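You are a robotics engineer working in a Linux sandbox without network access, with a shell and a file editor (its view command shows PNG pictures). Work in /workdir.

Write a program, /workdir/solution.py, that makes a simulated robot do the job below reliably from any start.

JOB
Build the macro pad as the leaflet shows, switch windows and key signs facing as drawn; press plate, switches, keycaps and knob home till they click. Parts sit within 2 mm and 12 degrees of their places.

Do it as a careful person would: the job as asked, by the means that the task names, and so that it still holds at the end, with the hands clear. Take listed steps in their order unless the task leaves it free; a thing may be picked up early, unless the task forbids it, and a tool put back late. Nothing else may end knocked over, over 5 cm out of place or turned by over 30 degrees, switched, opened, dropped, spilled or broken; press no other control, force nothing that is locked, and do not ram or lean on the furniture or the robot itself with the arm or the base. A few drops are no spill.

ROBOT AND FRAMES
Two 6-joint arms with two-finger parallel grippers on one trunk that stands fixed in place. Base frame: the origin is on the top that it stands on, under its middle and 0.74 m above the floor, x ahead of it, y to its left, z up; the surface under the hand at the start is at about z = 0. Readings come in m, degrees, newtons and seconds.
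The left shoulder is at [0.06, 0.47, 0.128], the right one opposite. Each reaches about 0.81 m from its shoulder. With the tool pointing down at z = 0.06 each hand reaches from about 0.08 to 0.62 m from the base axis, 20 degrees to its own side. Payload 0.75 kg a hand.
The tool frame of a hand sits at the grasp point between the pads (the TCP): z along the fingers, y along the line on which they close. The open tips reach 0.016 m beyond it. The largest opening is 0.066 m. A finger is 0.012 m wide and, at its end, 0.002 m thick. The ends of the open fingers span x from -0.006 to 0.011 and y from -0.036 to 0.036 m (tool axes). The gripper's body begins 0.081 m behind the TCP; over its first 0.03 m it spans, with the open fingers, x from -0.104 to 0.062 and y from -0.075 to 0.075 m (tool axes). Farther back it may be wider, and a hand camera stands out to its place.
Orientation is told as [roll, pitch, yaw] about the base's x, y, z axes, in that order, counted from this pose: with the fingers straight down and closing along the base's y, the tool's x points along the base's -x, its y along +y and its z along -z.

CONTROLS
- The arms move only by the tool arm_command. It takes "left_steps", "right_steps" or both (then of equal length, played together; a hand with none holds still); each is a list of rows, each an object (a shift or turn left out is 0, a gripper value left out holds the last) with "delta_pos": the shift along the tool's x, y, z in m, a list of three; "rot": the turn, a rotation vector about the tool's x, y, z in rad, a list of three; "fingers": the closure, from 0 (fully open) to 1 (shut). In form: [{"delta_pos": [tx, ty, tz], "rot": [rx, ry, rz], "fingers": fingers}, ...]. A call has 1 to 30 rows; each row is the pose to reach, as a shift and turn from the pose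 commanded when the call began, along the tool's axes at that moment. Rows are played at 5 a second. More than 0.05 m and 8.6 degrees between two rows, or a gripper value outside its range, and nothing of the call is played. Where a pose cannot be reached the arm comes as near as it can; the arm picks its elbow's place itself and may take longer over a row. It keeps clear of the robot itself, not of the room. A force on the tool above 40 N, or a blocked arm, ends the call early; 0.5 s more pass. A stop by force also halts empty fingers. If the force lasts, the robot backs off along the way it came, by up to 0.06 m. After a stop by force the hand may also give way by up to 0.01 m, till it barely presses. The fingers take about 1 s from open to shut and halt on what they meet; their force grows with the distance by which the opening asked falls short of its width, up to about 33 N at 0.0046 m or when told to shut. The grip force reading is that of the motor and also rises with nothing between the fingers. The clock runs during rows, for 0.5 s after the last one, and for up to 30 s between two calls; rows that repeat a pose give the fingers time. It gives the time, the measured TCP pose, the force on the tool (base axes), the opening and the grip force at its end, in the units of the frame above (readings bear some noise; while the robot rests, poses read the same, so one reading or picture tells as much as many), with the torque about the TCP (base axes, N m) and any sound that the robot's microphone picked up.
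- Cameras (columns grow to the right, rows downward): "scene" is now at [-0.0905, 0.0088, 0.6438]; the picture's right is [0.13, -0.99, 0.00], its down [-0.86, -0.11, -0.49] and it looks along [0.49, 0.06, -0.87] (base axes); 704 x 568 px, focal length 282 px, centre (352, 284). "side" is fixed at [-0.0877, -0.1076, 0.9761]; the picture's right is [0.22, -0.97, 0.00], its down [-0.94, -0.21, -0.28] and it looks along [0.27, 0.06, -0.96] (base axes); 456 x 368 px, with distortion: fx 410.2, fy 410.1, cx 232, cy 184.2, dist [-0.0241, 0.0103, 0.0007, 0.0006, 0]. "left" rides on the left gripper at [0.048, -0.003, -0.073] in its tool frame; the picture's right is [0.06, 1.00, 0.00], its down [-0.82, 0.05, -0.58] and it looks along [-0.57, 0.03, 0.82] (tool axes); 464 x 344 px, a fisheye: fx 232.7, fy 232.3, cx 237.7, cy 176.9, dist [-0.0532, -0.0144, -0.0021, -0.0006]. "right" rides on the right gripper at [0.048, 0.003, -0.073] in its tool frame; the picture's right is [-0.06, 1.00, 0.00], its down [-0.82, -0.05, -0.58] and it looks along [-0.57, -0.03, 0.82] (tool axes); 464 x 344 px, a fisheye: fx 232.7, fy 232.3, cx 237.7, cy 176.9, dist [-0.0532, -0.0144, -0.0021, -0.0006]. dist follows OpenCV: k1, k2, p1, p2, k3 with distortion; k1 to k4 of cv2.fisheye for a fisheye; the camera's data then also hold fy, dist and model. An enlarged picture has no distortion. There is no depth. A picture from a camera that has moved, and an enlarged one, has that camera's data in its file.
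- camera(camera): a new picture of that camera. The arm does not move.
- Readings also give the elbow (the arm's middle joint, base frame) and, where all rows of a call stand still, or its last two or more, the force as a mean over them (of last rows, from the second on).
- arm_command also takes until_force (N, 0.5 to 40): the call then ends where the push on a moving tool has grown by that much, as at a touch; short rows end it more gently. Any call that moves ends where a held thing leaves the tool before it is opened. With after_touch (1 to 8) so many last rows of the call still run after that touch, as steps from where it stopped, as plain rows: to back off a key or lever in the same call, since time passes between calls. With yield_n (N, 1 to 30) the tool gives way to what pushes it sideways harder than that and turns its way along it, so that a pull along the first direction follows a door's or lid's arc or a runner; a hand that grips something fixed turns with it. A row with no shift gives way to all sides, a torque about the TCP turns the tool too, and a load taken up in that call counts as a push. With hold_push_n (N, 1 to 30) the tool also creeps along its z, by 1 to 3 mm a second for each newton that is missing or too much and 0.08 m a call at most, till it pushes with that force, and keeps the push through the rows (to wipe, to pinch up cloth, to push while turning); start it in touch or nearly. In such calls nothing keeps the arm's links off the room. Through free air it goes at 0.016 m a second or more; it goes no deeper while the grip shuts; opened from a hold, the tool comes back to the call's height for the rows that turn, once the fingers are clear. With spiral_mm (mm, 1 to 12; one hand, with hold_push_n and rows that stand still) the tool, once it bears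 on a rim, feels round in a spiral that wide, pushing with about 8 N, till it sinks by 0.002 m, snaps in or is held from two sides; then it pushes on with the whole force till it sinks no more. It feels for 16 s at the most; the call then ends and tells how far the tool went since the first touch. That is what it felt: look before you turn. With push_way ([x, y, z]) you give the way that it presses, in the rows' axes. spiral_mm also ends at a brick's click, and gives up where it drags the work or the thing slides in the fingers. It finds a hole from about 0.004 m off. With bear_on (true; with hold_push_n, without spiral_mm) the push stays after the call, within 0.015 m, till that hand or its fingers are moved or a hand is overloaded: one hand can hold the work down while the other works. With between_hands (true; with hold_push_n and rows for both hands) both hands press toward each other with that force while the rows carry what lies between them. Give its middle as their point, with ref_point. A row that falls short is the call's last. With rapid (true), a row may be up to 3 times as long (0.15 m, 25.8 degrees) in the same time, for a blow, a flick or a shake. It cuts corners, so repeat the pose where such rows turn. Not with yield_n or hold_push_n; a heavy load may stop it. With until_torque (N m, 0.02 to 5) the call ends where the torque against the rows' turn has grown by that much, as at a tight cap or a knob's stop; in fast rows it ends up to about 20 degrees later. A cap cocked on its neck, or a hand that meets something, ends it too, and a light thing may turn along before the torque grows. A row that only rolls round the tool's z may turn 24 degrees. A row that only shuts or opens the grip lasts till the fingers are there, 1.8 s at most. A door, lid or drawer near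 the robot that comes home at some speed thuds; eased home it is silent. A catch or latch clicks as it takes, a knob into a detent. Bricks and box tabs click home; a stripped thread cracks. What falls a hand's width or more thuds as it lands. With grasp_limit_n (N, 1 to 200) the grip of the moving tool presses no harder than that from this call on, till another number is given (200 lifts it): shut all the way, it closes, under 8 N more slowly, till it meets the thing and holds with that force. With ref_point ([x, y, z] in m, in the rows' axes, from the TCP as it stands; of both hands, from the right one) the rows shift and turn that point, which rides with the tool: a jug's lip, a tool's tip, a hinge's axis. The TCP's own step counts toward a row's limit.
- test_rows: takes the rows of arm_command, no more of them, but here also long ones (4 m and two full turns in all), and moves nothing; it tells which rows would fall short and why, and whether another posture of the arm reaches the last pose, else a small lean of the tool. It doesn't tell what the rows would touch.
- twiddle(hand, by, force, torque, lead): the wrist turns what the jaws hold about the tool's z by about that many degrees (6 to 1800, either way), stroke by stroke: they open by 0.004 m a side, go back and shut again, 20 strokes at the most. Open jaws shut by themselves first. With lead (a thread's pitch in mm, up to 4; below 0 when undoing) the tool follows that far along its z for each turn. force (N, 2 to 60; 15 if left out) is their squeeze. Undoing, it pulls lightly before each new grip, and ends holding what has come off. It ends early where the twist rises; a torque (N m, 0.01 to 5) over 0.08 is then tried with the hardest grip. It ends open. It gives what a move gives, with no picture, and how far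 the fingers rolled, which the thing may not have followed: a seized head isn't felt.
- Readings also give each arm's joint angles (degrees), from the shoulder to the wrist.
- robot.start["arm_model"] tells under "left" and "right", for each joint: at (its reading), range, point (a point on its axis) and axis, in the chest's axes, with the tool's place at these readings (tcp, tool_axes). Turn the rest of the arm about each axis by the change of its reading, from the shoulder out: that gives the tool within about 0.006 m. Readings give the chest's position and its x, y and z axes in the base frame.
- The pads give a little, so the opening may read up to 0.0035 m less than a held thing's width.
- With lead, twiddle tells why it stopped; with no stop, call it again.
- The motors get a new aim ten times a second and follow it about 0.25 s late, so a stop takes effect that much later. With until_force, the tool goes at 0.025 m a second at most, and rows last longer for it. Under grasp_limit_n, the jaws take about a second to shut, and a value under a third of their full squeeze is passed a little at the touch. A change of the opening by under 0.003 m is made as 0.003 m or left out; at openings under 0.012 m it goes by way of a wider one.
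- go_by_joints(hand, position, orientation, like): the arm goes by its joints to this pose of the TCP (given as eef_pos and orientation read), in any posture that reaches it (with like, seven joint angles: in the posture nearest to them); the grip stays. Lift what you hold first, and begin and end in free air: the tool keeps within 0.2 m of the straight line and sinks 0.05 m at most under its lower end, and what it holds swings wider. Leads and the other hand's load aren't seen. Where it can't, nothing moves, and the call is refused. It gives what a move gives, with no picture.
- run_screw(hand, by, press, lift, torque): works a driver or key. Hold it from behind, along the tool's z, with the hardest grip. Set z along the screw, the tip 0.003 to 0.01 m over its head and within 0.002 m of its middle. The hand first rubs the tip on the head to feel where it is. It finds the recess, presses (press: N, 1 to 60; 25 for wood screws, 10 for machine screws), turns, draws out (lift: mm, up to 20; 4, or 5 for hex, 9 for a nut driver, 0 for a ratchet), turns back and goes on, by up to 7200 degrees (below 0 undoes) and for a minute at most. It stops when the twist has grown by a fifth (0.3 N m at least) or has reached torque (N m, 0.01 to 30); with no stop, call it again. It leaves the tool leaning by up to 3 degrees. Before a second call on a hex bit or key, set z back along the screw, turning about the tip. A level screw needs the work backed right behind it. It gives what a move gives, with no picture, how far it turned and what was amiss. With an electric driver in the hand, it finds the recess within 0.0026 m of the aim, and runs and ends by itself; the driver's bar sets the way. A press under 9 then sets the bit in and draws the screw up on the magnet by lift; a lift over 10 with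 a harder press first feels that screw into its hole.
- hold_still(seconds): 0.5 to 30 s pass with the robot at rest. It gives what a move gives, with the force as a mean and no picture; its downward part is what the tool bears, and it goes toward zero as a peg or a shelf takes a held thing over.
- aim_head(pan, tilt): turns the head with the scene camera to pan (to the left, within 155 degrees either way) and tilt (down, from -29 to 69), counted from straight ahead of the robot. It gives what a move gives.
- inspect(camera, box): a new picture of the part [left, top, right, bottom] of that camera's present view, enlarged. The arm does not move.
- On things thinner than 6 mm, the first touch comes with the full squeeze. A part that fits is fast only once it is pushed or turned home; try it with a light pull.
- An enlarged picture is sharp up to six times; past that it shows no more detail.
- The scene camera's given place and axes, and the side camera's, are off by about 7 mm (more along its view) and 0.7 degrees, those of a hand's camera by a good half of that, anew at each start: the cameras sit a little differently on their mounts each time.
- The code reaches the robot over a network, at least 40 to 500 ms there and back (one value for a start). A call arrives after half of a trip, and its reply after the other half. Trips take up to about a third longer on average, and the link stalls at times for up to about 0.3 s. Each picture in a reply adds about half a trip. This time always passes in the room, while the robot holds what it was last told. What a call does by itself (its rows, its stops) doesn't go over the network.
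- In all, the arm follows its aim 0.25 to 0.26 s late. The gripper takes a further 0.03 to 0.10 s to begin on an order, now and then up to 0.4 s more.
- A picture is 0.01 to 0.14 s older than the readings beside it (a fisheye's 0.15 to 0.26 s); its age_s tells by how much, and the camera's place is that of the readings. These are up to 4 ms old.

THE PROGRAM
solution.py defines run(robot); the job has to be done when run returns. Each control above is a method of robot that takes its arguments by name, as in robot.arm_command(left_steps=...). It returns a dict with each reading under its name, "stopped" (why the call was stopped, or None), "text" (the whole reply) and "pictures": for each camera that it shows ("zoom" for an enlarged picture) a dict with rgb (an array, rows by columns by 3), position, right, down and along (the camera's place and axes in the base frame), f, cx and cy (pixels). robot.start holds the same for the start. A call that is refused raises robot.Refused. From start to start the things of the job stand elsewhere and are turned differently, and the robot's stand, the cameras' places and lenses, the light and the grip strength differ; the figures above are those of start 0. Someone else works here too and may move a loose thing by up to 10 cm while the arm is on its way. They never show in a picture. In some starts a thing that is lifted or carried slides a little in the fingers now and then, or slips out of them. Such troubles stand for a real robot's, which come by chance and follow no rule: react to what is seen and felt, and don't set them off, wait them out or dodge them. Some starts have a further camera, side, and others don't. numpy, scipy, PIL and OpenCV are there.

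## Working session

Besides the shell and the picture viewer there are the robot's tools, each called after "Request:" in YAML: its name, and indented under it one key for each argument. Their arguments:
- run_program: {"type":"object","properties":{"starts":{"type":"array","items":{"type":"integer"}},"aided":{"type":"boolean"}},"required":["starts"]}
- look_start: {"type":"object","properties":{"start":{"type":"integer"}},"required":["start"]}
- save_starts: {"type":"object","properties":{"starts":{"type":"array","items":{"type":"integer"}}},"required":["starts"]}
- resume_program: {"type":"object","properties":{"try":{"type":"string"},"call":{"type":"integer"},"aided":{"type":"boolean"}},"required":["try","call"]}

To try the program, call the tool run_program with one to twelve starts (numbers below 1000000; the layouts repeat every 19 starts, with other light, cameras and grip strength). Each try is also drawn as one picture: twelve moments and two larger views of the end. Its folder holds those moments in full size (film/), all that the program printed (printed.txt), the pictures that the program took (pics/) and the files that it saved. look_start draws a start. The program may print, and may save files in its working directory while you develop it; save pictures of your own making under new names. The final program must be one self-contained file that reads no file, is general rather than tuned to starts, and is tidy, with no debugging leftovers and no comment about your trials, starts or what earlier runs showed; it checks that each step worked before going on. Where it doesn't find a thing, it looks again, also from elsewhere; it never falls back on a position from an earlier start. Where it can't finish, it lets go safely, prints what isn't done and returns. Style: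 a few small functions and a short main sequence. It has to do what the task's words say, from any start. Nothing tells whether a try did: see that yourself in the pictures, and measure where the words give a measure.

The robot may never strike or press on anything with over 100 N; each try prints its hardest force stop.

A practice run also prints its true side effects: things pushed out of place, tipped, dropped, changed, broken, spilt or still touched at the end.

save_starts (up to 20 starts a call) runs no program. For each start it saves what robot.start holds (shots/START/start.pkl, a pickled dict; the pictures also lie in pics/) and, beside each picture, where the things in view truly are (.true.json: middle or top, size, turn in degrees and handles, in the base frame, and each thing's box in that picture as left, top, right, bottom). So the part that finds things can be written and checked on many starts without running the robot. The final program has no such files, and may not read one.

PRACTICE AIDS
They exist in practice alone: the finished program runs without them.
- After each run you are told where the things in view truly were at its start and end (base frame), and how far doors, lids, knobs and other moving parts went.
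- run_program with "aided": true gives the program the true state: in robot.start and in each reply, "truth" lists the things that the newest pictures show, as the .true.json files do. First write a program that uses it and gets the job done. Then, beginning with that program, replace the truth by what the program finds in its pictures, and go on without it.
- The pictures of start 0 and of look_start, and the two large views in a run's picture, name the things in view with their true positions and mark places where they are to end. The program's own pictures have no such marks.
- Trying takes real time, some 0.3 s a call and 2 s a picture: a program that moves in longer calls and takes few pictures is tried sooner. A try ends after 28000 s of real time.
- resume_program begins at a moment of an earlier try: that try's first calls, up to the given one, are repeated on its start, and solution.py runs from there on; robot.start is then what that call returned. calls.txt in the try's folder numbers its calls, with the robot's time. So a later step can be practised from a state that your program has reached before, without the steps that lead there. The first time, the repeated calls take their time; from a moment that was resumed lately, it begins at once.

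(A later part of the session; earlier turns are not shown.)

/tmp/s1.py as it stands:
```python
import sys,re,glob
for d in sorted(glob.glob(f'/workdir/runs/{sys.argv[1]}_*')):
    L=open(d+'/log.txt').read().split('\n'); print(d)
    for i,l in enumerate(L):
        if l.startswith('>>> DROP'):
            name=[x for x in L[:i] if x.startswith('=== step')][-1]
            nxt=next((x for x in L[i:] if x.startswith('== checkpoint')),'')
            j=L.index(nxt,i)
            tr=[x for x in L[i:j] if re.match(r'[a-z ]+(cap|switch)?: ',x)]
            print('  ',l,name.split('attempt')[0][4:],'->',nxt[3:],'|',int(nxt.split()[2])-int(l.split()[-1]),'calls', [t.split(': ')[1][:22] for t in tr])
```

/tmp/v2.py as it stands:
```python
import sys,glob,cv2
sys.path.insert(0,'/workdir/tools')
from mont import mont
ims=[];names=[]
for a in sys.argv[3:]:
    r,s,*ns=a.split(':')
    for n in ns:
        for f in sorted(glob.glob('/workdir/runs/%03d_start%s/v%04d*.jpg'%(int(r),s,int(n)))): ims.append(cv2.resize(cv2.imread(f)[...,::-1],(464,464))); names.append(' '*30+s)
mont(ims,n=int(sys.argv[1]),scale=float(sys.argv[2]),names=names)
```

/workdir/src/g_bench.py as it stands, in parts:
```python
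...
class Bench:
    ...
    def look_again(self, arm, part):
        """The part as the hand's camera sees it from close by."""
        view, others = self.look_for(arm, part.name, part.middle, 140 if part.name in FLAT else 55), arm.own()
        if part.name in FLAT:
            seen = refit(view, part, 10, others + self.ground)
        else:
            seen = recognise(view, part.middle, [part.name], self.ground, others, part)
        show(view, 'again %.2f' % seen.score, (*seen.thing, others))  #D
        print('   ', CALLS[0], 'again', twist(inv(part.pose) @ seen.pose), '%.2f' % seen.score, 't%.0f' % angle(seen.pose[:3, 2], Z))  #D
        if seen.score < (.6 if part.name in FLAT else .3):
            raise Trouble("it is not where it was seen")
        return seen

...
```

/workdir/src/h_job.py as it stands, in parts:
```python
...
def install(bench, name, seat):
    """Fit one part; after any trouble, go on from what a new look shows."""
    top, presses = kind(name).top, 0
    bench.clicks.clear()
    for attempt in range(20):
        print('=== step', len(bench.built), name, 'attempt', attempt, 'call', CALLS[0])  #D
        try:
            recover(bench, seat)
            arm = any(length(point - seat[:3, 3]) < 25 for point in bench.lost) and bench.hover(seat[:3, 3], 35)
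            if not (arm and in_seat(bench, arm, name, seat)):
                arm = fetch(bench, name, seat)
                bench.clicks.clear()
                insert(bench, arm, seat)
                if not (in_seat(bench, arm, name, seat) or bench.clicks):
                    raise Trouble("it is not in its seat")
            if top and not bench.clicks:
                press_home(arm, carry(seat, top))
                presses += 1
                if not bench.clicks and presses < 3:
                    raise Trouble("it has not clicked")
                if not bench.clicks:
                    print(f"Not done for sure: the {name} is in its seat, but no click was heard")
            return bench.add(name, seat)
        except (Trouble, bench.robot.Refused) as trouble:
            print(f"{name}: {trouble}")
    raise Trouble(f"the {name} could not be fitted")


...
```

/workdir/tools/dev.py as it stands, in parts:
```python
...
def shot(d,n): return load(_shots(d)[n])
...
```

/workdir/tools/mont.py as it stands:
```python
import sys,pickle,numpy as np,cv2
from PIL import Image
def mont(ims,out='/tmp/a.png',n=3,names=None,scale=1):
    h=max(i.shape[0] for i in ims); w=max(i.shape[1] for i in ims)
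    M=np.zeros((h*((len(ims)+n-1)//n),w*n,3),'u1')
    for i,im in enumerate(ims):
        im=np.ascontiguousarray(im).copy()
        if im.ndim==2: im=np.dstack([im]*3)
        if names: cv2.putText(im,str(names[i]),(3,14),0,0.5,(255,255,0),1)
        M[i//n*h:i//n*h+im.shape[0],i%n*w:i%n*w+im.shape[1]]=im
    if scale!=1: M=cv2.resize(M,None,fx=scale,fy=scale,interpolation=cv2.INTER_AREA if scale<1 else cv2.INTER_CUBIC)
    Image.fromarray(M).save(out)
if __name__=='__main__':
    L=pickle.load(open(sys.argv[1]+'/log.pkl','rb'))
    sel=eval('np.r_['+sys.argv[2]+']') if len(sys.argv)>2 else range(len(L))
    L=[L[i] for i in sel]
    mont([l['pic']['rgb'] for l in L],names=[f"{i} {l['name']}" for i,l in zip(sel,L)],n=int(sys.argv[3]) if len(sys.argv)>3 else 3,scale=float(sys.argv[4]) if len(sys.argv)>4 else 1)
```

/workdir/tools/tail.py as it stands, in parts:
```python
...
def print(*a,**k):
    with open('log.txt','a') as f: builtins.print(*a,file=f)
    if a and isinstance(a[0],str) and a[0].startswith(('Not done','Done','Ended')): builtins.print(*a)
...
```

Request:
run_program:
  starts: [20,23,29,33,35,21,24,27,37,42]
  aided: true

```text
start 20: the program ran to its end; ended at 3519 s after 1665 calls; force stops 0; side effects: none; picture: runs/050_start20/film.png
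truly, at the start (base frame, m): green circuit board middle [0.178, 0.251, 0.02], turned -161.0 degrees; brass switch plate middle [0.35, 0.245, 0.018], turned -90.0 degrees; red pad switch middle [0.361, 0.052, 0.019], turned -53.0 degrees; red pad switch middle [0.434, 0.133, 0.009], turned -47.0 degrees; red pad switch middle [0.41, -0.068, 0.019], turned -98.0 degrees; red pad switch middle [0.405, -0.308, 0.008], turned 7.0 degrees; blue pad switch middle [0.41, -0.105, 0.019], turned 162.0 degrees; blue pad switch middle [0.334, -0.063, 0.019], turned 62.0 degrees; blue pad switch middle [0.378, -0.043, 0.019], turned 152.0 degrees; blue pad switch middle [0.321, -0.172, 0.017], turned -10.0 degrees; white pad keycap middle [0.222, 0.097, 0.016], turned -90.0 degrees; green pad keycap middle [0.17, -0.143, 0.006], turned -78.0 degrees; teal pad keycap middle [0.162, -0.286, 0.006], turned -145.0 degrees; purple pad keycap middle [0.122, -0.094, 0.006], turned -178.0 degrees; red pad keycap middle [0.301, -0.298, 0.006], turned -131.0 degrees; yellow pad keycap middle [0.21, -0.19, 0.016], turned -159.0 degrees
truly, at the end (base frame, m): green circuit board middle [0.29, 0.049, 0.033], turned -90.0 degrees; brass switch plate middle [0.29, 0.05, 0.028], turned -90.0 degrees; red pad switch middle [0.28, 0.112, 0.03], turned -90.0 degrees; red pad switch middle [0.28, 0.092, 0.03], turned -90.0 degrees; red pad switch middle [0.28, 0.054, 0.03], turned -90.0 degrees; red pad switch middle [0.28, 0.073, 0.03], turned -90.0 degrees; blue pad switch middle [0.28, 0.026, 0.03], turned -90.0 degrees; blue pad switch middle [0.28, 0.007, 0.03], turned -90.0 degrees; blue pad switch middle [0.299, 0.007, 0.03], turned -90.0 degrees; blue pad switch middle [0.28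, -0.012, 0.03], turned -90.0 degrees; white pad keycap middle [0.337, 0.041, 0.016], turned -179.0 degrees; green pad keycap middle [0.17, -0.143, 0.006], turned -78.0 degrees; teal pad keycap middle [0.162, -0.286, 0.006], turned -145.0 degrees; purple pad keycap middle [0.122, -0.094, 0.006], turned -178.0 degrees; red pad keycap middle [0.301, -0.298, 0.006], turned -131.0 degrees; yellow pad keycap middle [0.21, -0.19, 0.016], turned -159.0 degrees
Ended 10 calls 1661 cpu 1663

start 23: the program ran to its end; ended at 3565 s after 2183 calls; force stops 0; side effects: none; picture: runs/050_start23/film.png
truly, at the start (base frame, m): green circuit board middle [0.184, 0.246, 0.021], turned 13.0 degrees; brass switch plate middle [0.35, 0.295, 0.018], turned -90.0 degrees; red pad switch middle [0.374, 0.008, 0.019], turned -147.0 degrees; red pad switch middle [0.323, -0.04, 0.018], turned 109.0 degrees; red pad switch middle [0.367, 0.139, 0.019], turned 57.0 degrees; red pad switch middle [0.374, -0.151, 0.017], turned 99.0 degrees; blue pad switch middle [0.437, 0.021, 0.009], turned -147.0 degrees; blue pad switch middle [0.436, -0.047, 0.008], turned 156.0 degrees; blue pad switch middle [0.454, -0.05, 0.007], turned -22.0 degrees; blue pad switch middle [0.367, -0.127, 0.017], turned 92.0 degrees; white pad keycap middle [0.161, -0.132, 0.006], turned -170.0 degrees; green pad keycap middle [0.241, -0.119, 0.016], turned 98.0 degrees; teal pad keycap middle [0.291, -0.176, 0.016], turned 41.0 degrees; purple pad keycap middle [0.291, -0.137, 0.016], turned 143.0 degrees; red pad keycap middle [0.199, -0.238, 0.006], turned 160.0 degrees; yellow pad keycap middle [0.129, 0.028, 0.006], turned -89.0 degrees
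truly, at the end (base frame, m): green circuit board middle [0.289, 0.1, 0.033], turned -90.0 degrees; brass switch plate middle [0.289, 0.1, 0.028], turned -90.0 degrees; red pad switch middle [0.28, 0.143, 0.03], turned -90.0 degrees; red pad switch middle [0.28, 0.124, 0.03], turned -90.0 degrees; red pad switch middle [0.28, 0.162, 0.03], turned -90.0 degrees; red pad switch middle [0.28, 0.105, 0.03], turned -90.0 degrees; blue pad switch middle [0.28, 0.076, 0.03], turned -90.0 degrees; blue pad switch middle [0.28, 0.038, 0.03], turned -89.0 degrees; blue pad switch middle [0.299, 0.057, 0.03], turned -90.0 degrees; blue pad switch middle [0.28, 0.057, 0.03], turned -90.0 degrees; white pad keycap middle [0.28, 0.162, 0.041], turned -90.0 degrees; green pad keycap middle [0.28, 0.143, 0.041], turned -90.0 degrees; teal pad keycap middle [0.28, 0.124, 0.041], turned -90.0 degrees; purple pad keycap middle [0.28, 0.105, 0.041], turned -90.0 degrees; red pad keycap middle [0.28, 0.076, 0.041], turned -90.0 degrees; yellow pad keycap middle [0.28, 0.057, 0.041], turned -90.0 degrees
Done 19 calls 2175 cpu 794

start 29: the program ran to its end; ended at 4016 s after 2484 calls; force stops 2, the hardest at 59 N; side effects: none; picture: runs/050_start29/film.png
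truly, at the start (base frame, m): green circuit board middle [0.157, 0.252, 0.021], turned -144.0 degrees; brass switch plate middle [0.3, 0.195, 0.018], turned -90.0 degrees; red pad switch middle [0.347, 0.061, 0.019], turned 79.0 degrees; red pad switch middle [0.309, -0.019, 0.019], turned -131.0 degrees; red pad switch middle [0.386, -0.216, 0.009], turned 150.0 degrees; red pad switch middle [0.392, -0.286, 0.008], turned -4.0 degrees; blue pad switch middle [0.307, -0.073, 0.019], turned 91.0 degrees; blue pad switch middle [0.313, -0.135, 0.019], turned -130.0 degrees; blue pad switch middle [0.34, -0.094, 0.019], turned -9.0 degrees; blue pad switch middle [0.272, -0.336, 0.008], turned -95.0 degrees; white pad keycap middle [0.104, -0.178, 0.006], turned 50.0 degrees; green pad keycap middle [0.093, -0.066, 0.006], turned 123.0 degrees; teal pad keycap middle [0.066, -0.284, 0.006], turned -177.0 degrees; purple pad keycap middle [0.155, 0.019, 0.016], turned -171.0 degrees; red pad keycap middle [0.187, -0.289, 0.016], turned 121.0 degrees; yellow pad keycap middle [0.212, -0.229, 0.016], turned -42.0 degrees
truly, at the end (base frame, m): green circuit board middle [0.383, -0.005, 0.019], turned 152.0 degrees; brass switch plate middle [0.383, -0.005, 0.015], turned 151.0 degrees; red pad switch middle [0.425, -0.018, 0.012], turned 151.0 degrees; red pad switch middle [0.408, -0.008, 0.014], turned 151.0 degrees; red pad switch middle [0.442, -0.027, 0.01], turned 151.0 degrees; red pad switch middle [0.392, 0.001, 0.016], turned 151.0 degrees; blue pad switch middle [0.367, 0.014, 0.019], turned 151.0 degrees; blue pad switch middle [0.334, 0.033, 0.023], turned 151.0 degrees; blue pad switch middle [0.35, 0.023, 0.021], turned 151.0 degrees; blue pad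 switch middle [0.341, 0.007, 0.022], turned 151.0 degrees; white pad keycap middle [0.443, -0.027, 0.02], turned 151.0 degrees; green pad keycap middle [0.426, -0.018, 0.022], turned 151.0 degrees; teal pad keycap middle [0.41, -0.009, 0.024], turned 152.0 degrees; purple pad keycap middle [0.393, 0.0, 0.027], turned 151.0 degrees; red pad keycap middle [0.368, 0.014, 0.03], turned 151.0 degrees; yellow pad keycap middle [0.351, 0.023, 0.032], turned 151.0 degrees
Ended 18 calls 2483 cpu 962

start 33: the program ran to its end; ended at 3145 s after 2202 calls; force stops 2, the hardest at 42 N; side effects: none; picture: runs/050_start33/film.png
truly, at the start (base frame, m): green circuit board middle [0.188, 0.169, 0.021], turned 108.0 degrees; brass switch plate middle [0.35, 0.245, 0.018], turned -90.0 degrees; red pad switch middle [0.36, -0.03, 0.019], turned -6.0 degrees; red pad switch middle [0.412, -0.095, 0.019], turned -17.0 degrees; red pad switch middle [0.354, 0.006, 0.019], turned 100.0 degrees; red pad switch middle [0.413, -0.18, 0.019], turned 92.0 degrees; blue pad switch middle [0.402, 0.085, 0.019], turned 41.0 degrees; blue pad switch middle [0.453, -0.156, 0.007], turned 150.0 degrees; blue pad switch middle [0.432, -0.001, 0.009], turned -79.0 degrees; blue pad switch middle [0.295, -0.28, 0.007], turned -54.0 degrees; white pad keycap middle [0.16, -0.02, 0.006], turned 6.0 degrees; green pad keycap middle [0.136, -0.153, 0.006], turned -89.0 degrees; teal pad keycap middle [0.136, -0.219, 0.006], turned -41.0 degrees; purple pad keycap middle [0.225, -0.165, 0.016], turned 159.0 degrees; red pad keycap middle [0.227, -0.281, 0.006], turned -52.0 degrees; yellow pad keycap middle [0.196, 0.006, 0.016], turned -33.0 degrees
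truly, at the end (base frame, m): green circuit board middle [0.289, 0.051, 0.033], turned -90.0 degrees; brass switch plate middle [0.289, 0.05, 0.028], turned -90.0 degrees; red pad switch middle [0.28, 0.093, 0.03], turned -90.0 degrees; red pad switch middle [0.28, 0.055, 0.03], turned -90.0 degrees; red pad switch middle [0.28, 0.112, 0.03], turned -90.0 degrees; red pad switch middle [0.28, 0.074, 0.03], turned -91.0 degrees; blue pad switch middle [0.28, 0.026, 0.03], turned -90.0 degrees; blue pad switch middle [0.299, 0.007, 0.03], turned -90.0 degrees; blue pad switch middle [0.28, -0.012, 0.03], turned -90.0 degrees; blue pad switch middle [0.28, 0.007, 0.03], turned -90.0 degrees; white pad keycap middle [0.28, 0.112, 0.041], turned -90.0 degrees; green pad keycap middle [0.28, 0.093, 0.041], turned -90.0 degrees; teal pad keycap middle [0.28, 0.074, 0.041], turned -92.0 degrees; purple pad keycap middle [0.28, 0.055, 0.041], turned -90.0 degrees; red pad keycap middle [0.28, 0.026, 0.041], turned -90.0 degrees; yellow pad keycap middle [0.28, 0.007, 0.041], turned -90.0 degrees
Done 19 calls 2196 cpu 677

start 35: the program ran to its end; ended at 3211 s after 1983 calls; force stops 1, the hardest at 42 N; side effects: none; picture: runs/050_start35/film.png
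truly, at the start (base frame, m): green circuit board middle [0.205, 0.267, 0.023], turned 35.0 degrees; brass switch plate middle [0.35, 0.245, 0.018], turned -90.0 degrees; red pad switch middle [0.344, 0.055, 0.019], turned -46.0 degrees; red pad switch middle [0.375, -0.162, 0.019], turned -57.0 degrees; red pad switch middle [0.348, 0.0, 0.019], turned 146.0 degrees; red pad switch middle [0.4, -0.295, 0.008], turned -112.0 degrees; blue pad switch middle [0.437, 0.049, 0.009], turned 49.0 degrees; blue pad switch middle [0.418, 0.092, 0.019], turned 24.0 degrees; blue pad switch middle [0.353, 0.101, 0.019], turned -180.0 degrees; blue pad switch middle [0.375, -0.207, 0.018], turned -94.0 degrees; white pad keycap middle [0.092, -0.112, 0.006], turned -166.0 degrees; green pad keycap middle [0.234, 0.044, 0.016], turned 166.0 degrees; teal pad keycap middle [0.137, -0.245, 0.006], turned -121.0 degrees; purple pad keycap middle [0.204, 0.144, 0.016], turned 25.0 degrees; red pad keycap middle [0.219, -0.271, 0.006], turned -132.0 degrees; yellow pad keycap middle [0.211, -0.01, 0.016], turned -141.0 degrees
truly, at the end (base frame, m): green circuit board middle [0.289, 0.051, 0.033], turned -90.0 degrees; brass switch plate middle [0.29, 0.05, 0.028], turned -90.0 degrees; red pad switch middle [0.281, 0.093, 0.03], turned -90.0 degrees; red pad switch middle [0.28, 0.055, 0.03], turned -90.0 degrees; red pad switch middle [0.281, 0.112, 0.03], turned -90.0 degrees; red pad switch middle [0.281, 0.074, 0.03], turned -90.0 degrees; blue pad switch middle [0.28, 0.026, 0.03], turned -90.0 degrees; blue pad switch middle [0.28, 0.007, 0.03], turned -90.0 degrees; blue pad switch middle [0.28, -0.012, 0.03], turned -90.0 degrees; blue pad switch middle [0.299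, 0.007, 0.03], turned -90.0 degrees; white pad keycap middle [0.281, 0.112, 0.041], turned -90.0 degrees; green pad keycap middle [0.281, 0.093, 0.041], turned -90.0 degrees; teal pad keycap middle [0.281, 0.074, 0.041], turned -89.0 degrees; purple pad keycap middle [0.28, 0.055, 0.041], turned -90.0 degrees; red pad keycap middle [0.28, 0.026, 0.041], turned -91.0 degrees; yellow pad keycap middle [0.302, -0.017, 0.034], turned 13.0 degrees
Ended 15 calls 1982 cpu 853

start 21: the program ran to its end; ended at 3602 s after 2168 calls; force stops 0; side effects: none; picture: runs/050_start21/film.png
truly, at the start (base frame, m): green circuit board middle [0.178, 0.259, 0.021], turned -19.0 degrees; brass switch plate middle [0.3, 0.245, 0.018], turned -90.0 degrees; red pad switch middle [0.38, -0.129, 0.007], turned 3.0 degrees; red pad switch middle [0.385, 0.094, 0.009], turned -67.0 degrees; red pad switch middle [0.315, -0.131, 0.019], turned -15.0 degrees; red pad switch middle [0.289, -0.263, 0.008], turned -4.0 degrees; blue pad switch middle [0.343, 0.142, 0.019], turned 77.0 degrees; blue pad switch middle [0.387, -0.145, 0.008], turned 93.0 degrees; blue pad switch middle [0.356, 0.053, 0.019], turned 79.0 degrees; blue pad switch middle [0.417, -0.205, 0.007], turned 45.0 degrees; white pad keycap middle [0.042, -0.083, 0.006], turned -83.0 degrees; green pad keycap middle [0.143, -0.143, 0.016], turned 158.0 degrees; teal pad keycap middle [0.22, -0.294, 0.006], turned 84.0 degrees; purple pad keycap middle [0.179, 0.022, 0.016], turned -100.0 degrees; red pad keycap middle [0.108, -0.239, 0.006], turned -170.0 degrees; yellow pad keycap middle [0.063, -0.143, 0.006], turned 59.0 degrees
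truly, at the end (base frame, m): green circuit board middle [0.24, 0.051, 0.033], turned -90.0 degrees; brass switch plate middle [0.24, 0.05, 0.028], turned -90.0 degrees; red pad switch middle [0.23, 0.055, 0.03], turned -90.0 degrees; red pad switch middle [0.23, 0.112, 0.03], turned -90.0 degrees; red pad switch middle [0.23, 0.093, 0.03], turned -89.0 degrees; red pad switch middle [0.23, 0.074, 0.03], turned -90.0 degrees; blue pad switch middle [0.23, 0.027, 0.03], turned -90.0 degrees; blue pad switch middle [0.23, 0.008, 0.03], turned -90.0 degrees; blue pad switch middle [0.249, 0.008, 0.03], turned -90.0 degrees; blue pad switch middle [0.23, -0.011, 0.03], turned -90.0 degrees; white pad keycap middle [0.23, 0.112, 0.041], turned -90.0 degrees; green pad keycap middle [0.23, 0.093, 0.041], turned -89.0 degrees; teal pad keycap middle [0.23, 0.074, 0.041], turned -89.0 degrees; purple pad keycap middle [0.23, 0.055, 0.041], turned -90.0 degrees; red pad keycap middle [0.23, 0.027, 0.041], turned -90.0 degrees; yellow pad keycap middle [0.256, 0.077, 0.034], turned -100.0 degrees
Ended 15 calls 2166 cpu 1074

start 24: the program ran to its end; ended at 3693 s after 2084 calls; force stops 0; side effects: none; picture: runs/050_start24/film.png
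truly, at the start (base frame, m): green circuit board middle [0.159, 0.21, 0.016], turned -76.0 degrees; brass switch plate middle [0.35, 0.195, 0.018], turned -90.0 degrees; red pad switch middle [0.412, -0.053, 0.019], turned -25.0 degrees; red pad switch middle [0.374, -0.061, 0.019], turned -97.0 degrees; red pad switch middle [0.377, 0.091, 0.019], turned 64.0 degrees; red pad switch middle [0.323, -0.141, 0.019], turned -54.0 degrees; blue pad switch middle [0.437, -0.114, 0.008], turned -18.0 degrees; blue pad switch middle [0.361, -0.093, 0.019], turned -107.0 degrees; blue pad switch middle [0.434, 0.096, 0.007], turned -128.0 degrees; blue pad switch middle [0.335, -0.226, 0.018], turned -122.0 degrees; white pad keycap middle [0.212, -0.102, 0.016], turned -57.0 degrees; green pad keycap middle [0.181, -0.185, 0.01], turned 1.0 degrees; teal pad keycap middle [0.235, -0.348, 0.006], turned 19.0 degrees; purple pad keycap middle [0.054, -0.112, 0.006], turned 95.0 degrees; red pad keycap middle [0.143, -0.277, 0.006], turned -35.0 degrees; yellow pad keycap middle [0.202, 0.009, 0.016], turned 81.0 degrees
truly, at the end (base frame, m): green circuit board middle [0.29, 0.001, 0.033], turned -90.0 degrees; brass switch plate middle [0.289, 0.001, 0.028], turned -90.0 degrees; red pad switch middle [0.28, 0.005, 0.03], turned -92.0 degrees; red pad switch middle [0.28, 0.024, 0.03], turned -90.0 degrees; red pad switch middle [0.28, 0.063, 0.03], turned -90.0 degrees; red pad switch middle [0.28, 0.043, 0.03], turned -89.0 degrees; blue pad switch middle [0.28, -0.061, 0.03], turned -90.0 degrees; blue pad switch middle [0.28, -0.023, 0.03], turned -90.0 degrees; blue pad switch middle [0.28, -0.042, 0.03], turned -90.0 degrees; blue pad switch middle [0.299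, -0.042, 0.03], turned -90.0 degrees; white pad keycap middle [0.28, 0.063, 0.041], turned -90.0 degrees; green pad keycap middle [0.28, 0.043, 0.041], turned -90.0 degrees; teal pad keycap middle [0.28, 0.024, 0.041], turned -91.0 degrees; purple pad keycap middle [0.28, 0.005, 0.041], turned -90.0 degrees; red pad keycap middle [0.28, -0.023, 0.041], turned -91.0 degrees; yellow pad keycap middle [0.28, -0.042, 0.041], turned -87.0 degrees
Done 19 calls 2081 cpu 819

start 27: the program ran to its end; ended at 3962 s after 2249 calls; force stops 1, the hardest at 41 N; side effects: none; picture: runs/050_start27/film.png
truly, at the start (base frame, m): green circuit board middle [0.243, 0.217, 0.026], turned 29.0 degrees; brass switch plate middle [0.35, 0.245, 0.018], turned -90.0 degrees; red pad switch middle [0.453, -0.116, 0.007], turned -128.0 degrees; red pad switch middle [0.418, 0.048, 0.019], turned -23.0 degrees; red pad switch middle [0.35, 0.048, 0.019], turned 174.0 degrees; red pad switch middle [0.366, -0.206, 0.018], turned -164.0 degrees; blue pad switch middle [0.453, 0.111, 0.007], turned -132.0 degrees; blue pad switch middle [0.411, -0.019, 0.019], turned -23.0 degrees; blue pad switch middle [0.387, -0.05, 0.018], turned -163.0 degrees; blue pad switch middle [0.311, -0.179, 0.019], turned 173.0 degrees; white pad keycap middle [0.212, 0.11, 0.016], turned -37.0 degrees; green pad keycap middle [0.107, -0.014, 0.006], turned -34.0 degrees; teal pad keycap middle [0.26, -0.238, 0.016], turned 178.0 degrees; purple pad keycap middle [0.132, -0.083, 0.006], turned 83.0 degrees; red pad keycap middle [0.086, -0.204, 0.006], turned 153.0 degrees; yellow pad keycap middle [0.159, 0.036, 0.006], turned -7.0 degrees
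truly, at the end (base frame, m): green circuit board middle [0.29, 0.051, 0.033], turned -90.0 degrees; brass switch plate middle [0.29, 0.05, 0.028], turned -90.0 degrees; red pad switch middle [0.28, 0.055, 0.03], turned -90.0 degrees; red pad switch middle [0.281, 0.112, 0.03], turned -90.0 degrees; red pad switch middle [0.281, 0.093, 0.03], turned -90.0 degrees; red pad switch middle [0.281, 0.074, 0.03], turned -90.0 degrees; blue pad switch middle [0.299, 0.008, 0.03], turned -91.0 degrees; blue pad switch middle [0.28, 0.027, 0.03], turned -91.0 degrees; blue pad switch middle [0.28, -0.011, 0.03], turned -90.0 degrees; blue pad switch middle [0.28, 0.008, 0.03], turned -90.0 degrees; white pad keycap middle [0.281, 0.112, 0.041], turned -90.0 degrees; green pad keycap middle [0.281, 0.093, 0.041], turned -90.0 degrees; teal pad keycap middle [0.281, 0.074, 0.041], turned -89.0 degrees; purple pad keycap middle [0.28, 0.055, 0.041], turned -90.0 degrees; red pad keycap middle [0.28, 0.027, 0.041], turned -91.0 degrees; yellow pad keycap middle [0.304, 0.063, 0.034], turned -158.0 degrees
Ended 15 calls 2246 cpu 1069

start 37: the program ran to its end; ended at 3009 s after 1885 calls; force stops 0; side effects: none; picture: runs/050_start37/film.png
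truly, at the start (base frame, m): green circuit board middle [0.226, 0.229, 0.025], turned -14.0 degrees; brass switch plate middle [0.35, 0.245, 0.018], turned -90.0 degrees; red pad switch middle [0.433, -0.043, 0.009], turned -60.0 degrees; red pad switch middle [0.44, -0.135, 0.009], turned 100.0 degrees; red pad switch middle [0.374, -0.078, 0.018], turned 173.0 degrees; red pad switch middle [0.432, -0.24, 0.008], turned 0.0 degrees; blue pad switch middle [0.368, 0.025, 0.019], turned -106.0 degrees; blue pad switch middle [0.343, -0.048, 0.018], turned -88.0 degrees; blue pad switch middle [0.415, 0.04, 0.019], turned -114.0 degrees; blue pad switch middle [0.327, -0.239, 0.019], turned 139.0 degrees; white pad keycap middle [0.272, -0.166, 0.016], turned -67.0 degrees; green pad keycap middle [0.116, -0.04, 0.006], turned -101.0 degrees; teal pad keycap middle [0.051, -0.208, 0.006], turned 100.0 degrees; purple pad keycap middle [0.228, 0.017, 0.016], turned 10.0 degrees; red pad keycap middle [0.202, -0.311, 0.006], turned -113.0 degrees; yellow pad keycap middle [0.201, -0.134, 0.016], turned 146.0 degrees
truly, at the end (base frame, m): green circuit board middle [0.29, 0.051, 0.033], turned -90.0 degrees; brass switch plate middle [0.29, 0.051, 0.028], turned -90.0 degrees; red pad switch middle [0.281, 0.094, 0.03], turned -90.0 degrees; red pad switch middle [0.281, 0.075, 0.03], turned -90.0 degrees; red pad switch middle [0.281, 0.056, 0.03], turned -91.0 degrees; red pad switch middle [0.281, 0.113, 0.03], turned -91.0 degrees; blue pad switch middle [0.28, -0.011, 0.03], turned -90.0 degrees; blue pad switch middle [0.299, 0.008, 0.03], turned -89.0 degrees; blue pad switch middle [0.28, 0.008, 0.03], turned -90.0 degrees; blue pad switch middle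 [0.28, 0.027, 0.03], turned -90.0 degrees; white pad keycap middle [0.281, 0.113, 0.041], turned -90.0 degrees; green pad keycap middle [0.281, 0.094, 0.041], turned -90.0 degrees; teal pad keycap middle [0.281, 0.075, 0.041], turned -91.0 degrees; purple pad keycap middle [0.333, 0.079, 0.018], turned -179.0 degrees; red pad keycap middle [0.202, -0.311, 0.006], turned -113.0 degrees; yellow pad keycap middle [0.201, -0.134, 0.016], turned 146.0 degrees
Ended 13 calls 1882 cpu 1081

start 42: the program ran to its end; ended at 4210 s after 2482 calls; force stops 0; side effects: none; picture: runs/050_start42/film.png
truly, at the start (base frame, m): green circuit board middle [0.184, 0.246, 0.021], turned 13.0 degrees; brass switch plate middle [0.35, 0.295, 0.018], turned -90.0 degrees; red pad switch middle [0.374, 0.008, 0.019], turned -147.0 degrees; red pad switch middle [0.323, -0.04, 0.018], turned 109.0 degrees; red pad switch middle [0.367, 0.139, 0.019], turned 57.0 degrees; red pad switch middle [0.374, -0.151, 0.017], turned 99.0 degrees; blue pad switch middle [0.437, 0.021, 0.009], turned -147.0 degrees; blue pad switch middle [0.436, -0.047, 0.008], turned 156.0 degrees; blue pad switch middle [0.454, -0.05, 0.007], turned -22.0 degrees; blue pad switch middle [0.367, -0.127, 0.017], turned 92.0 degrees; white pad keycap middle [0.161, -0.132, 0.006], turned -170.0 degrees; green pad keycap middle [0.241, -0.119, 0.016], turned 98.0 degrees; teal pad keycap middle [0.291, -0.176, 0.016], turned 41.0 degrees; purple pad keycap middle [0.291, -0.137, 0.016], turned 143.0 degrees; red pad keycap middle [0.199, -0.238, 0.006], turned 160.0 degrees; yellow pad keycap middle [0.129, 0.028, 0.006], turned -89.0 degrees
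truly, at the end (base frame, m): green circuit board middle [0.29, 0.101, 0.033], turned -90.0 degrees; brass switch plate middle [0.289, 0.101, 0.028], turned -90.0 degrees; red pad switch middle [0.28, 0.163, 0.03], turned -90.0 degrees; red pad switch middle [0.28, 0.144, 0.03], turned -90.0 degrees; red pad switch middle [0.28, 0.105, 0.03], turned -90.0 degrees; red pad switch middle [0.28, 0.125, 0.03], turned -90.0 degrees; blue pad switch middle [0.28, 0.077, 0.03], turned -90.0 degrees; blue pad switch middle [0.28, 0.058, 0.03], turned -90.0 degrees; blue pad switch middle [0.28, 0.039, 0.03], turned -90.0 degrees; blue pad switch middle [0.299, 0.058, 0.03], turned -90.0 degrees; white pad keycap middle [0.28, 0.163, 0.041], turned -90.0 degrees; green pad keycap middle [0.28, 0.144, 0.041], turned -90.0 degrees; teal pad keycap middle [0.28, 0.125, 0.041], turned -90.0 degrees; purple pad keycap middle [0.28, 0.105, 0.041], turned -90.0 degrees; red pad keycap middle [0.28, 0.077, 0.041], turned -90.0 degrees; yellow pad keycap middle [0.28, 0.058, 0.041], turned -90.0 degrees
Done 19 calls 2478 cpu 1374
```

```bash
cd /workdir && python3 /tmp/s1.py 050 | sed 's/checkpoint/cp/; s/>>> DROP//; s/cpu [0-9]* //; s/it is not where it was/moved/g; s/it has not clicked/noclick/g' | cut -c1-150; awk '/built 18/{f=1} f' runs/050_start29/log.txt | grep -v "settled\|part off\|miss" | cut -c1-150 | head -40
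```

```text
/workdir/runs/050_start20
    48 10 267 step 3 red switch  -> cp 349 built 4 | 82 calls []
    -47 7 745 step 8 blue switch  -> cp 882 built 9 | 137 calls ['moved']
    -18 0 1054 step 10 white cap  -> cp 1661 built 10 | 607 calls []
/workdir/runs/050_start21
    -39 10 339 step 4 red switch  -> cp 478 built 5 | 139 calls []
    -38 2 717 step 7 blue switch  -> cp 803 built 8 | 86 calls []
    2 6 1193 step 11 green cap  -> cp 1331 built 12 | 138 calls []
    36 15 1425 step 13 purple cap  -> cp 1489 built 14 | 64 calls []
    5 1 1562 step 15 yellow cap  -> cp 2166 built 15 | 604 calls []
/workdir/runs/050_start23
    25 8 207 step 3 red switch  -> cp 305 built 4 | 98 calls []
    -39 11 756 step 8 blue switch  -> cp 859 built 9 | 103 calls []
    -17 9 1112 step 10 white cap  -> cp 1171 built 11 | 59 calls []
    -31 16 1274 step 12 teal cap  -> cp 1450 built 13 | 176 calls ['it is not seen in the ']
    55 8 1582 step 14 red cap  -> cp 1722 built 15 | 140 calls []
    -38 5 1918 step 17 pink cap  -> cp 2113 built 18 | 195 calls ['moved', 'moved']
/workdir/runs/050_start24
    11 6 228 step 3 red switch  -> cp 323 built 4 | 95 calls []
    53 5 797 step 8 blue switch  -> cp 927 built 9 | 130 calls []
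    5 6 1043 step 10 white cap  -> cp 1195 built 11 | 152 calls []
    62 5 1375 step 12 teal cap  -> cp 1537 built 13 | 162 calls []
    -61 18 1626 step 14 red cap  -> cp 1696 built 15 | 70 calls []
    53 12 1839 step 17 pink cap  -> cp 1988 built 18 | 149 calls []
/workdir/runs/050_start27
    5 17 348 step 4 red switch  -> cp 455 built 5 | 107 calls []
    16 12 635 step 7 blue switch  -> cp 737 built 8 | 102 calls []
    69 17 1052 step 11 green cap  -> cp 1173 built 12 | 121 calls ['stopped (left hand)', 'noclick']
    -69 0 1257 step 13 purple cap  -> cp 1454 built 14 | 197 calls []
    -13 14 1639 step 15 yellow cap  -> cp 2246 built 15 | 607 calls []
/workdir/runs/050_start29
    22 17 322 step 4 red switch  -> cp 484 built 5 | 162 calls ['stopped (right hand)']
    3 14 777 step 7 blue switch  -> cp 951 built 8 | 174 calls ['moved']
    31 0 1188 step 11 green cap  -> cp 1288 built 12 | 100 calls []
    6 3 1371 step 13 purple cap  -> cp 1513 built 14 | 142 calls []
    -36 13 1598 step 15 yellow cap  -> cp 1727 built 16 | 129 calls ['noclick', 'moved']
    33 9 1876 step 18 knob  -> cp 2483 built 18 | 607 calls ['the pad is not seen', 'moved']
/workdir/runs/050_start33
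    55 5 308 step 4 red switch  -> cp 418 built 5 | 110 calls ['it is too far off for ']
    48 5 646 step 7 blue switch  -> cp 796 built 8 | 150 calls []
    12 6 1201 step 11 green cap  -> cp 1380 built 12 | 179 calls []
    -26 8 1492 step 13 purple cap  -> cp 1635 built 14 | 143 calls []
    44 16 1783 step 15 yellow cap  -> cp 1951 built 16 | 168 calls ['noclick']
    70 11 2094 step 18 knob  -> cp 2196 built 19 | 102 calls []
/workdir/runs/050_start35
    58 18 306 step 4 red switch  -> cp 444 built 5 | 138 calls ['it is too far off for ']
    49 11 610 step 7 blue switch  -> cp 738 built 8 | 128 calls []
    -48 7 989 step 11 green cap  -> cp 1070 built 12 | 81 calls []
    29 14 1153 step 13 purple cap  -> cp 1241 built 14 | 88 calls ['noclick']
    59 7 1378 step 15 yellow cap  -> cp 1982 built 15 | 604 calls []
/workdir/runs/050_start37
    70 1 415 step 4 red switch  -> cp 458 built 5 | 43 calls []
    -29 13 620 step 7 blue switch  -> cp 689 built 8 | 69 calls []
    -46 3 1108 step 11 green cap  -> cp 1183 built 12 | 75 calls []
    -22 1 1275 step 13 purple cap  -> cp 1882 built 13 | 607 calls ['moved']
/workdir/runs/050_start42
    46 8 373 step 4 red switch  -> cp 573 built 5 | 200 calls ['moved']
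    1 0 967 step 7 blue switch  -> cp 1080 built 8 | 113 calls []
    -1 8 1647 step 11 green cap  -> cp 1792 built 12 | 145 calls []
    64 1 1877 step 13 purple cap  -> cp 1987 built 14 | 110 calls ['moved']
    -24 8 2070 step 15 yellow cap  -> cp 2207 built 16 | 137 calls []
    -52 18 2426 step 18 knob  -> cp 2478 built 19 | 52 calls []
== checkpoint 1841 built 18 cpu 521
=== step 18 knob attempt 0 call 1841
    1853 left scan [-19. 108. -12.] knob 0.37 [-15. 109. -12.] t0;
    1860 left scan [-19. 108. -12.] knob 0.56 [-16. 109. -12.] t0;
    1860 grip 2 left  lean 0 in part 0
    1864 again [0.39 0.36 0.24 0.   0.   0.  ] 0.52 t0
    1864 grip 0 left  lean 0 in part 0
    1872 held [-0.06 -0.31  0.79  0.64  0.43 -0.4 ] 0.58 w 16.7
>>> DROP 33 9 1876
    truth []
=== step 18 knob attempt 0 call 1879
    1887 pad [ 0.74  1.71 -0.47 -0.18] 0.79
    1887 seated [ 9.6  -3.91  2.36 -0.08 -0.31 -1.29] off 10.8 0.50 clicks 0
    1891 left scan [29. -1. 15.] knob 0.42 [25.  9.  9.] t90;
    1891 grip 273 left rough lean 36 in part 65
    1896 again [-0.52  0.22 -0.76  0.    0.    0.  ] 0.39 t90
    1896 grip 283 left rough lean 36 in part 65
    sidestep [-3.5  0.   0. ]
   HEARD 1904 heard: pop
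    1904 set down [  0.47  79.08 -15.32   0.    -0.    -0.  ] tilt 0
    1913 landed tip [ 4.11 88.75 46.33] F [-1.1  6.7 -1.9] w 4.6 t 2928 stopped in row 4 (left hand): F; the commanded pos
   HEARD 1915 heard: thud
    1923 left scan [-55.   0.   6.]
    1927 left scan [0. 0. 6.]
    1931 left scan [55.  0.  6.]
    1936 left scan [ 0. 79. -8.] knob 0.65 [ 48.  95. -10.] t90;
    1936 grip 171 right  lean 42 in part 48
    1947 again [-0.61 -0.58 -1.01  0.    0.    0.  ] 0.58 t90
    1947 grip 161 right  lean 42 in part 48
    1960 held [ 0.35  1.72  0.54 -1.63 -0.19  0.02] 0.65 w 16.7
    1960 set down [  40.     80.4   -18.53   -0.      0.   -180.  ] tilt 0
    1967 landed tip [ 39.72  83.36 -14.72] F [ 0.   3.  -0.3] w 16.7 t 3057 stopped in row 4 (right hand): F; the commanded po
    1977 right scan [ 40.  80. -11.] knob 0.53 [ 40.  79. -12.] t0;
    1977 grip 2 right  lean 0 in part 0
    1981 again [-0.57  1.15  0.36  0.    0.    0.  ] 0.56 t0
    1981 grip 0 right  lean 0 in part 0
    1989 held [-1.5  -0.62  0.23  0.01  0.84 -3.77] 0.63 w 16.7
    1996 held [ 0.45 -0.97 -2.28  0.01 -0.62 10.48] 0.60 w 16.7
    1998 pad [ 0.25  0.32 -0.87 -0.59] 0.37
    2000 pad [ 0.38  0.28 -0.73 -0.58] 0.37
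```

```bash
cd /workdir && for a in "20 1054" "37 1275" "21 1562" "27 1639" "35 1378"; do set -- $a; echo "### $1"; awk "/DROP .* $2/{f=1} f" runs/050_start$1/log.txt | grep -v "settled\|part off\|miss\| pad \[" | cut -c1-130 | sed 's/truth.*keycap., \(\[[^]]*\]\), \([-0-9.]*\), \([0-9]*\).*/truth \1 \2 \3/' | head -13; done; python3 /tmp/v2.py 4 0.6 050:29:1891:1896 050:21:1577:1581:1585:1589 >/dev/null
```

```text
### 20
>>> DROP -18 0 1054
    truth [0.337, 0.041, 0.016] -179.0 180
=== step 10 white cap attempt 0 call 1057
    1064 seated [-1.36 -0.44  0.66 -0.02 -1.07 -0.29] off 1.8 0.20 clicks 0
    1068 left scan [-21.  -4.  12.]
    1072 left scan [-55.   0.   6.]
    1076 left scan [0. 0. 6.]
    1080 left scan [55.  0.  6.]
survey red cap 0.88 [348.  12.]; yellow cap 0.87 [240. -79.]; orange cap 0.84 [112. -90.]; teal cap 0.82 [ 335. -128.]; purple cap
    1097 left scan [-55.   0.   6.]
    1101 left scan [0. 0. 6.]
    1105 left scan [55.  0.  6.]
    1114 right scan [ 193. -120.  -24.] green cap 0.82 [ 192. -123.  -24.] t180;
### 37
>>> DROP -22 1 1275
    truth [0.333, 0.079, 0.018] -179.0 106
=== step 13 purple cap attempt 0 call 1278
    1286 seated [-0.43 -3.56 -1.49  0.55  0.67  0.75] off 4.0 0.39 clicks 0
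    1290 left scan [-21.  -7.  23.]
    1294 left scan [-55.   0.   6.]
    1298 left scan [0. 0. 6.]
    1302 left scan [55.  0.  6.]
survey red cap 0.85 [361. -88.]; yellow cap 0.82 [184. -89.]; orange cap 0.69 [-85. -95.]; pink cap 0.59 [  59. -106.]; knob 0.36 
    1319 left scan [-55.   0.   6.]
    1323 left scan [0. 0. 6.]
    1327 left scan [55.  0.  6.]
    1331 left scan [-85. -95. -14.] orange cap 0.85 [-85. -94. -14.] t1;
### 21
>>> DROP 5 1 1562
    truth [0.256, 0.077, 0.034] -100.0 180
=== step 15 yellow cap attempt 0 call 1565
    1576 seated [ 3.29 -2.03 -1.02  0.4   2.22 -0.5 ] off 4.5 0.48 clicks 0
    1580 left scan [ 7. -2.  6.]
    1584 left scan [-55.   0.   6.]
    1588 left scan [0. 0. 6.]
    1592 left scan [55.  0.  6.]
survey orange cap 0.82 [ 97. -54.]; pink cap 0.62 [-111.  -13.]; knob 0.32 [-145.  -47.]; knob 0.30 [-42.  60.];
    1610 left scan [-55.   0.   6.]
    1614 left scan [0. 0. 6.]
    1618 left scan [55.  0.  6.]
    1622 left scan [-111.  -13.  -14.] pink cap 0.69 [-111.  -14.  -14.] t2;
### 27
>>> DROP -13 14 1639
    truth [0.304, 0.063, 0.034] -158.0 0
=== step 15 yellow cap attempt 0 call 1642
    1649 seated [-1.87 -0.18  0.14 -0.22 -0.12 -0.16] off 1.9 0.41 clicks 0
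    1653 left scan [-15.  17.   6.]
    1657 left scan [-55.   0.   6.] yellow cap 0.38 [-14.  14.   5.] t1;
    1661 left scan [0. 0. 6.]
    1665 left scan [55.  0.  6.]
survey orange cap 0.84 [248. -92.]; pink cap 0.47 [ 137. -111.]; knob 0.42 [260.  97.]; knob 0.35 [-145.  -51.]; knob 0.32 [119. 2
    1682 left scan [-55.   0.   6.] yellow cap 0.36 [-14.  13.   5.] t1;
    1686 left scan [0. 0. 6.]
    1690 left scan [55.  0.  6.]
    1699 right scan [ 137. -111.  -24.] pink cap 0.49 [ 137. -111.  -24.] t177;
### 35
>>> DROP 59 7 1378
    truth [0.302, -0.017, 0.034] 13.0 0
=== step 15 yellow cap attempt 0 call 1381
    1388 seated [-1.19 -0.1  -0.98 -1.43 -1.36 -1.13] off 1.9 0.52 clicks 0
    1392 left scan [59.  7.  6.]
    1396 left scan [-55.   0.   6.]
    1400 left scan [0. 0. 6.]
    1404 left scan [55.  0.  6.]
survey orange cap 0.87 [163. -83.]; pink cap 0.56 [-34. -90.]; knob 0.50 [ 35. 148.]; knob 0.38 [-145.  -49.]; knob 0.31 [218. 255
    1421 left scan [-55.   0.   6.]
    1425 left scan [0. 0. 6.]
    1429 left scan [55.  0.  6.]
    1433 left scan [-34. -90. -14.] pink cap 0.79 [-34. -89. -14.] t1;
```

```bash
cd /workdir && cat > /tmp/g1.py <<'E'
import sys; A=sys.argv[1:]; sys.argv=sys.argv[:1]
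exec(open('/tmp/f5.py').read())
ims=[];names=[]
for a in A[2:]:
    r,s,*ns=a.split(':'); d='/workdir/runs/%03d_start%s'%(int(r),s)
    for n in ns:
        ims.append(cv2.resize(shot(d,int(n))['rgb'],(400,400),interpolation=cv2.INTER_AREA)); names.append(f'{s}:{n}')
mont(ims,n=int(A[0]),names=names,scale=float(A[1]))
E
python3 /tmp/g1.py 4 .72 050:20:1068:1076 050:37:1290:1298 050:21:1580:1588 050:27:1653:1661 050:35:1392:1404 050:29:1891:1896
```

```text
(no output)
```

View /tmp/a.png

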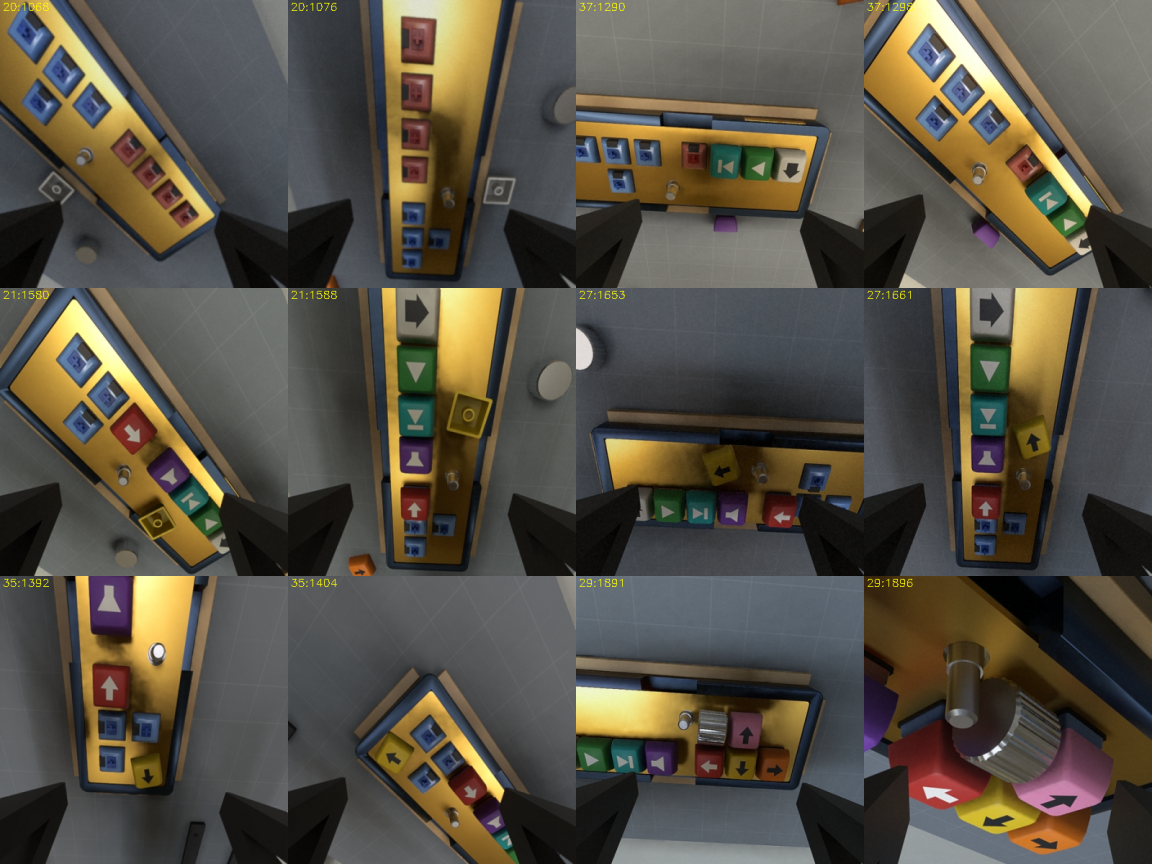

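```bash
cd /workdir && for s in 29 27; do grep -B9 -A5 "^[a-z ]*: stopped" runs/050_start$s/log.txt | cut -c1-175; echo; done; grep -h "STOP" runs/050*/log.txt | grep -v "sank\|passed its limit at 4" | cut -c1-150 | head; grep -c sidestep runs/050*/log.txt | tr '\n' ' '
```

```text
    353 grip 149 right  lean 42 in part 30
    361 again [   2.13    0.19    1.73    0.12 -169.48    3.62] 0.33 t98
    361 grip 181 right  lean 38 in part 60
    369 again [  0.54   0.06   1.49   0.77 170.66  -3.27] 0.69 t73
    369 grip 153 right  lean 43 in part 30
    377 again [   1.55   -0.09    1.38 -119.64 -120.72  -19.52] 0.33 t109
    377 grip 193 right  lean 37 in part 72
    385 again [ -0.4   -0.46   1.6  119.6  121.07  19.5 ] 0.75 t73
   STOP 386 go_by_joints stopped (right hand): the force on the tool passed its limit at 59 N (the readings are from after the stop)
red switch: stopped (right hand): the force on the tool passed its limit at 59 N (the readings are from after the stop); the commanded pose is now the measured one
=== step 4 red switch attempt 1 call 386
    395 right scan [286. 153. -22.] red switch 0.78 [286. 153. -22.] t72;
    395 grip 153 right  lean 36 in part 36
    403 again [  0.01   0.97  -0.06   0.15   0.59 -90.6 ] 0.74 t73
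    403 grip 147 right  lean 37 in part 36

    1067 again [ 2.58  1.15  2.74  4.38 -4.84 -4.48] 0.74 t7
    1067 grip 107 left  lean 7 in part 0
    1073 again [-1.86 -0.26  0.33 -0.25  3.68  0.51] 1.15 t3
    1073 grip 73 left  lean 3 in part 6
    1079 again [ 1.72 -0.88  2.17 -3.01 -3.92  0.51] 0.70 t8
    1079 grip 74 left  lean 6 in part 12
      settled 1 [ 0.78  0.22 -0.05 -0.15  0.12  0.08]
    miss [-0.1   0.49 -1.33] [-2.7  3.3  6.6]
   STOP 1086 go_by_joints stopped (left hand): the held thing left the tool
green cap: stopped (left hand): the held thing left the tool; the commanded pose is now the measured one
=== step 11 green cap attempt 1 call 1086
    1094 pad [-0.88 -0.3  -0.61 -0.12] 0.85
    1094 seated [-0.34  0.06  0.12 -0.    0.02 -0.12] off 0.4 0.32 clicks 0
    1098 left scan [60. 18.  6.] green cap 0.92 [67. 16.  6.] t4;
    1098 grip 17 left  lean 4 in part 0

   STOP 1280 go_by_joints stopped (right hand): the held thing left the tool
   STOP 1086 go_by_joints stopped (left hand): the held thing left the tool
   STOP 386 go_by_joints stopped (right hand): the force on the tool passed its limit at 59 N (the readings are from after the stop)
   STOP 124 go_by_joints stopped (left hand): the held thing left the tool
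runs/050_start20/log.txt:0 runs/050_start21/log.txt:0 runs/050_start23/log.txt:0 runs/050_start24/log.txt:0 runs/050_start27/log.txt:0 runs/050_start29/log.txt:2 runs/050_start33/log.txt:1 runs/050_start35/log.txt:1 runs/050_start37/log.txt:0 runs/050_start42/log.txt:0 
```

```bash
cd /workdir && cat > /tmp/s2.py <<'E'
import glob,re
from collections import Counter
C=Counter()
for d in sorted(glob.glob('/workdir/runs/04[3679]_*')+glob.glob('/workdir/runs/050_*')):
    L=open(d+'/log.txt').read().split('\n'); k=0; seq=[]
    for i,l in enumerate(L):
        if re.match(r'\s+\d+ again',l): k+=1; seq.append(l.split(']')[1].strip())
        elif re.match(r'\s+\d+ grip',l): seq.append(' '.join(l.split()[2:4]))
        elif 'REFUSED' in l: pass
        else:
            if k: C[k]+=1
            if k==4: print(d[-11:],seq,'->',next(x for x in L[i:] if 'held' in x or ': ' in x or 'set down' in x).strip()[-40:])
            k=0; seq=[]
print(C)
E
python3 /tmp/s2.py | sed "s/'//g; s/_start/:/" | cut -c1-210
```

```text
043:56 [37 left, 0.83 t31, 35 left, 0.65 t32, 30 left, 0.71 t32, 35 left, 0.63 t32] -> .03  0.24  0.18 -0.04 -0.36] 0.88 w 14.4
043:59 [375 right, 0.39 t123, 375 right, 0.59 t123, 376 right, 0.41 t123, 377 right, 0.57 t123] ->  row 4 (right hand): F; the commanded po
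043:63 [45 left, 0.60 t4, 94 left, 0.48 t2, 53 left, 0.50 t6, 168 right, 0.66 t2] -> 0.   -19.46   0.     0.     0.  ] tilt 0
043:63 [171 right, 0.48 t90, 171 left, 0.33 t90, 169 left, 0.55 t90, 167 left, 0.51 t90] -> .59 -0.55  3.39 -0.79 -1.68] 0.60 w 16.5
050:29 [149 right, 0.33 t98, 181 right, 0.69 t73, 153 right, 0.33 t109, 193 right, 0.75 t73] -> N (the readings are from after the stop)
Counter({1: 1524, 2: 51, 3: 10, 4: 5})
```

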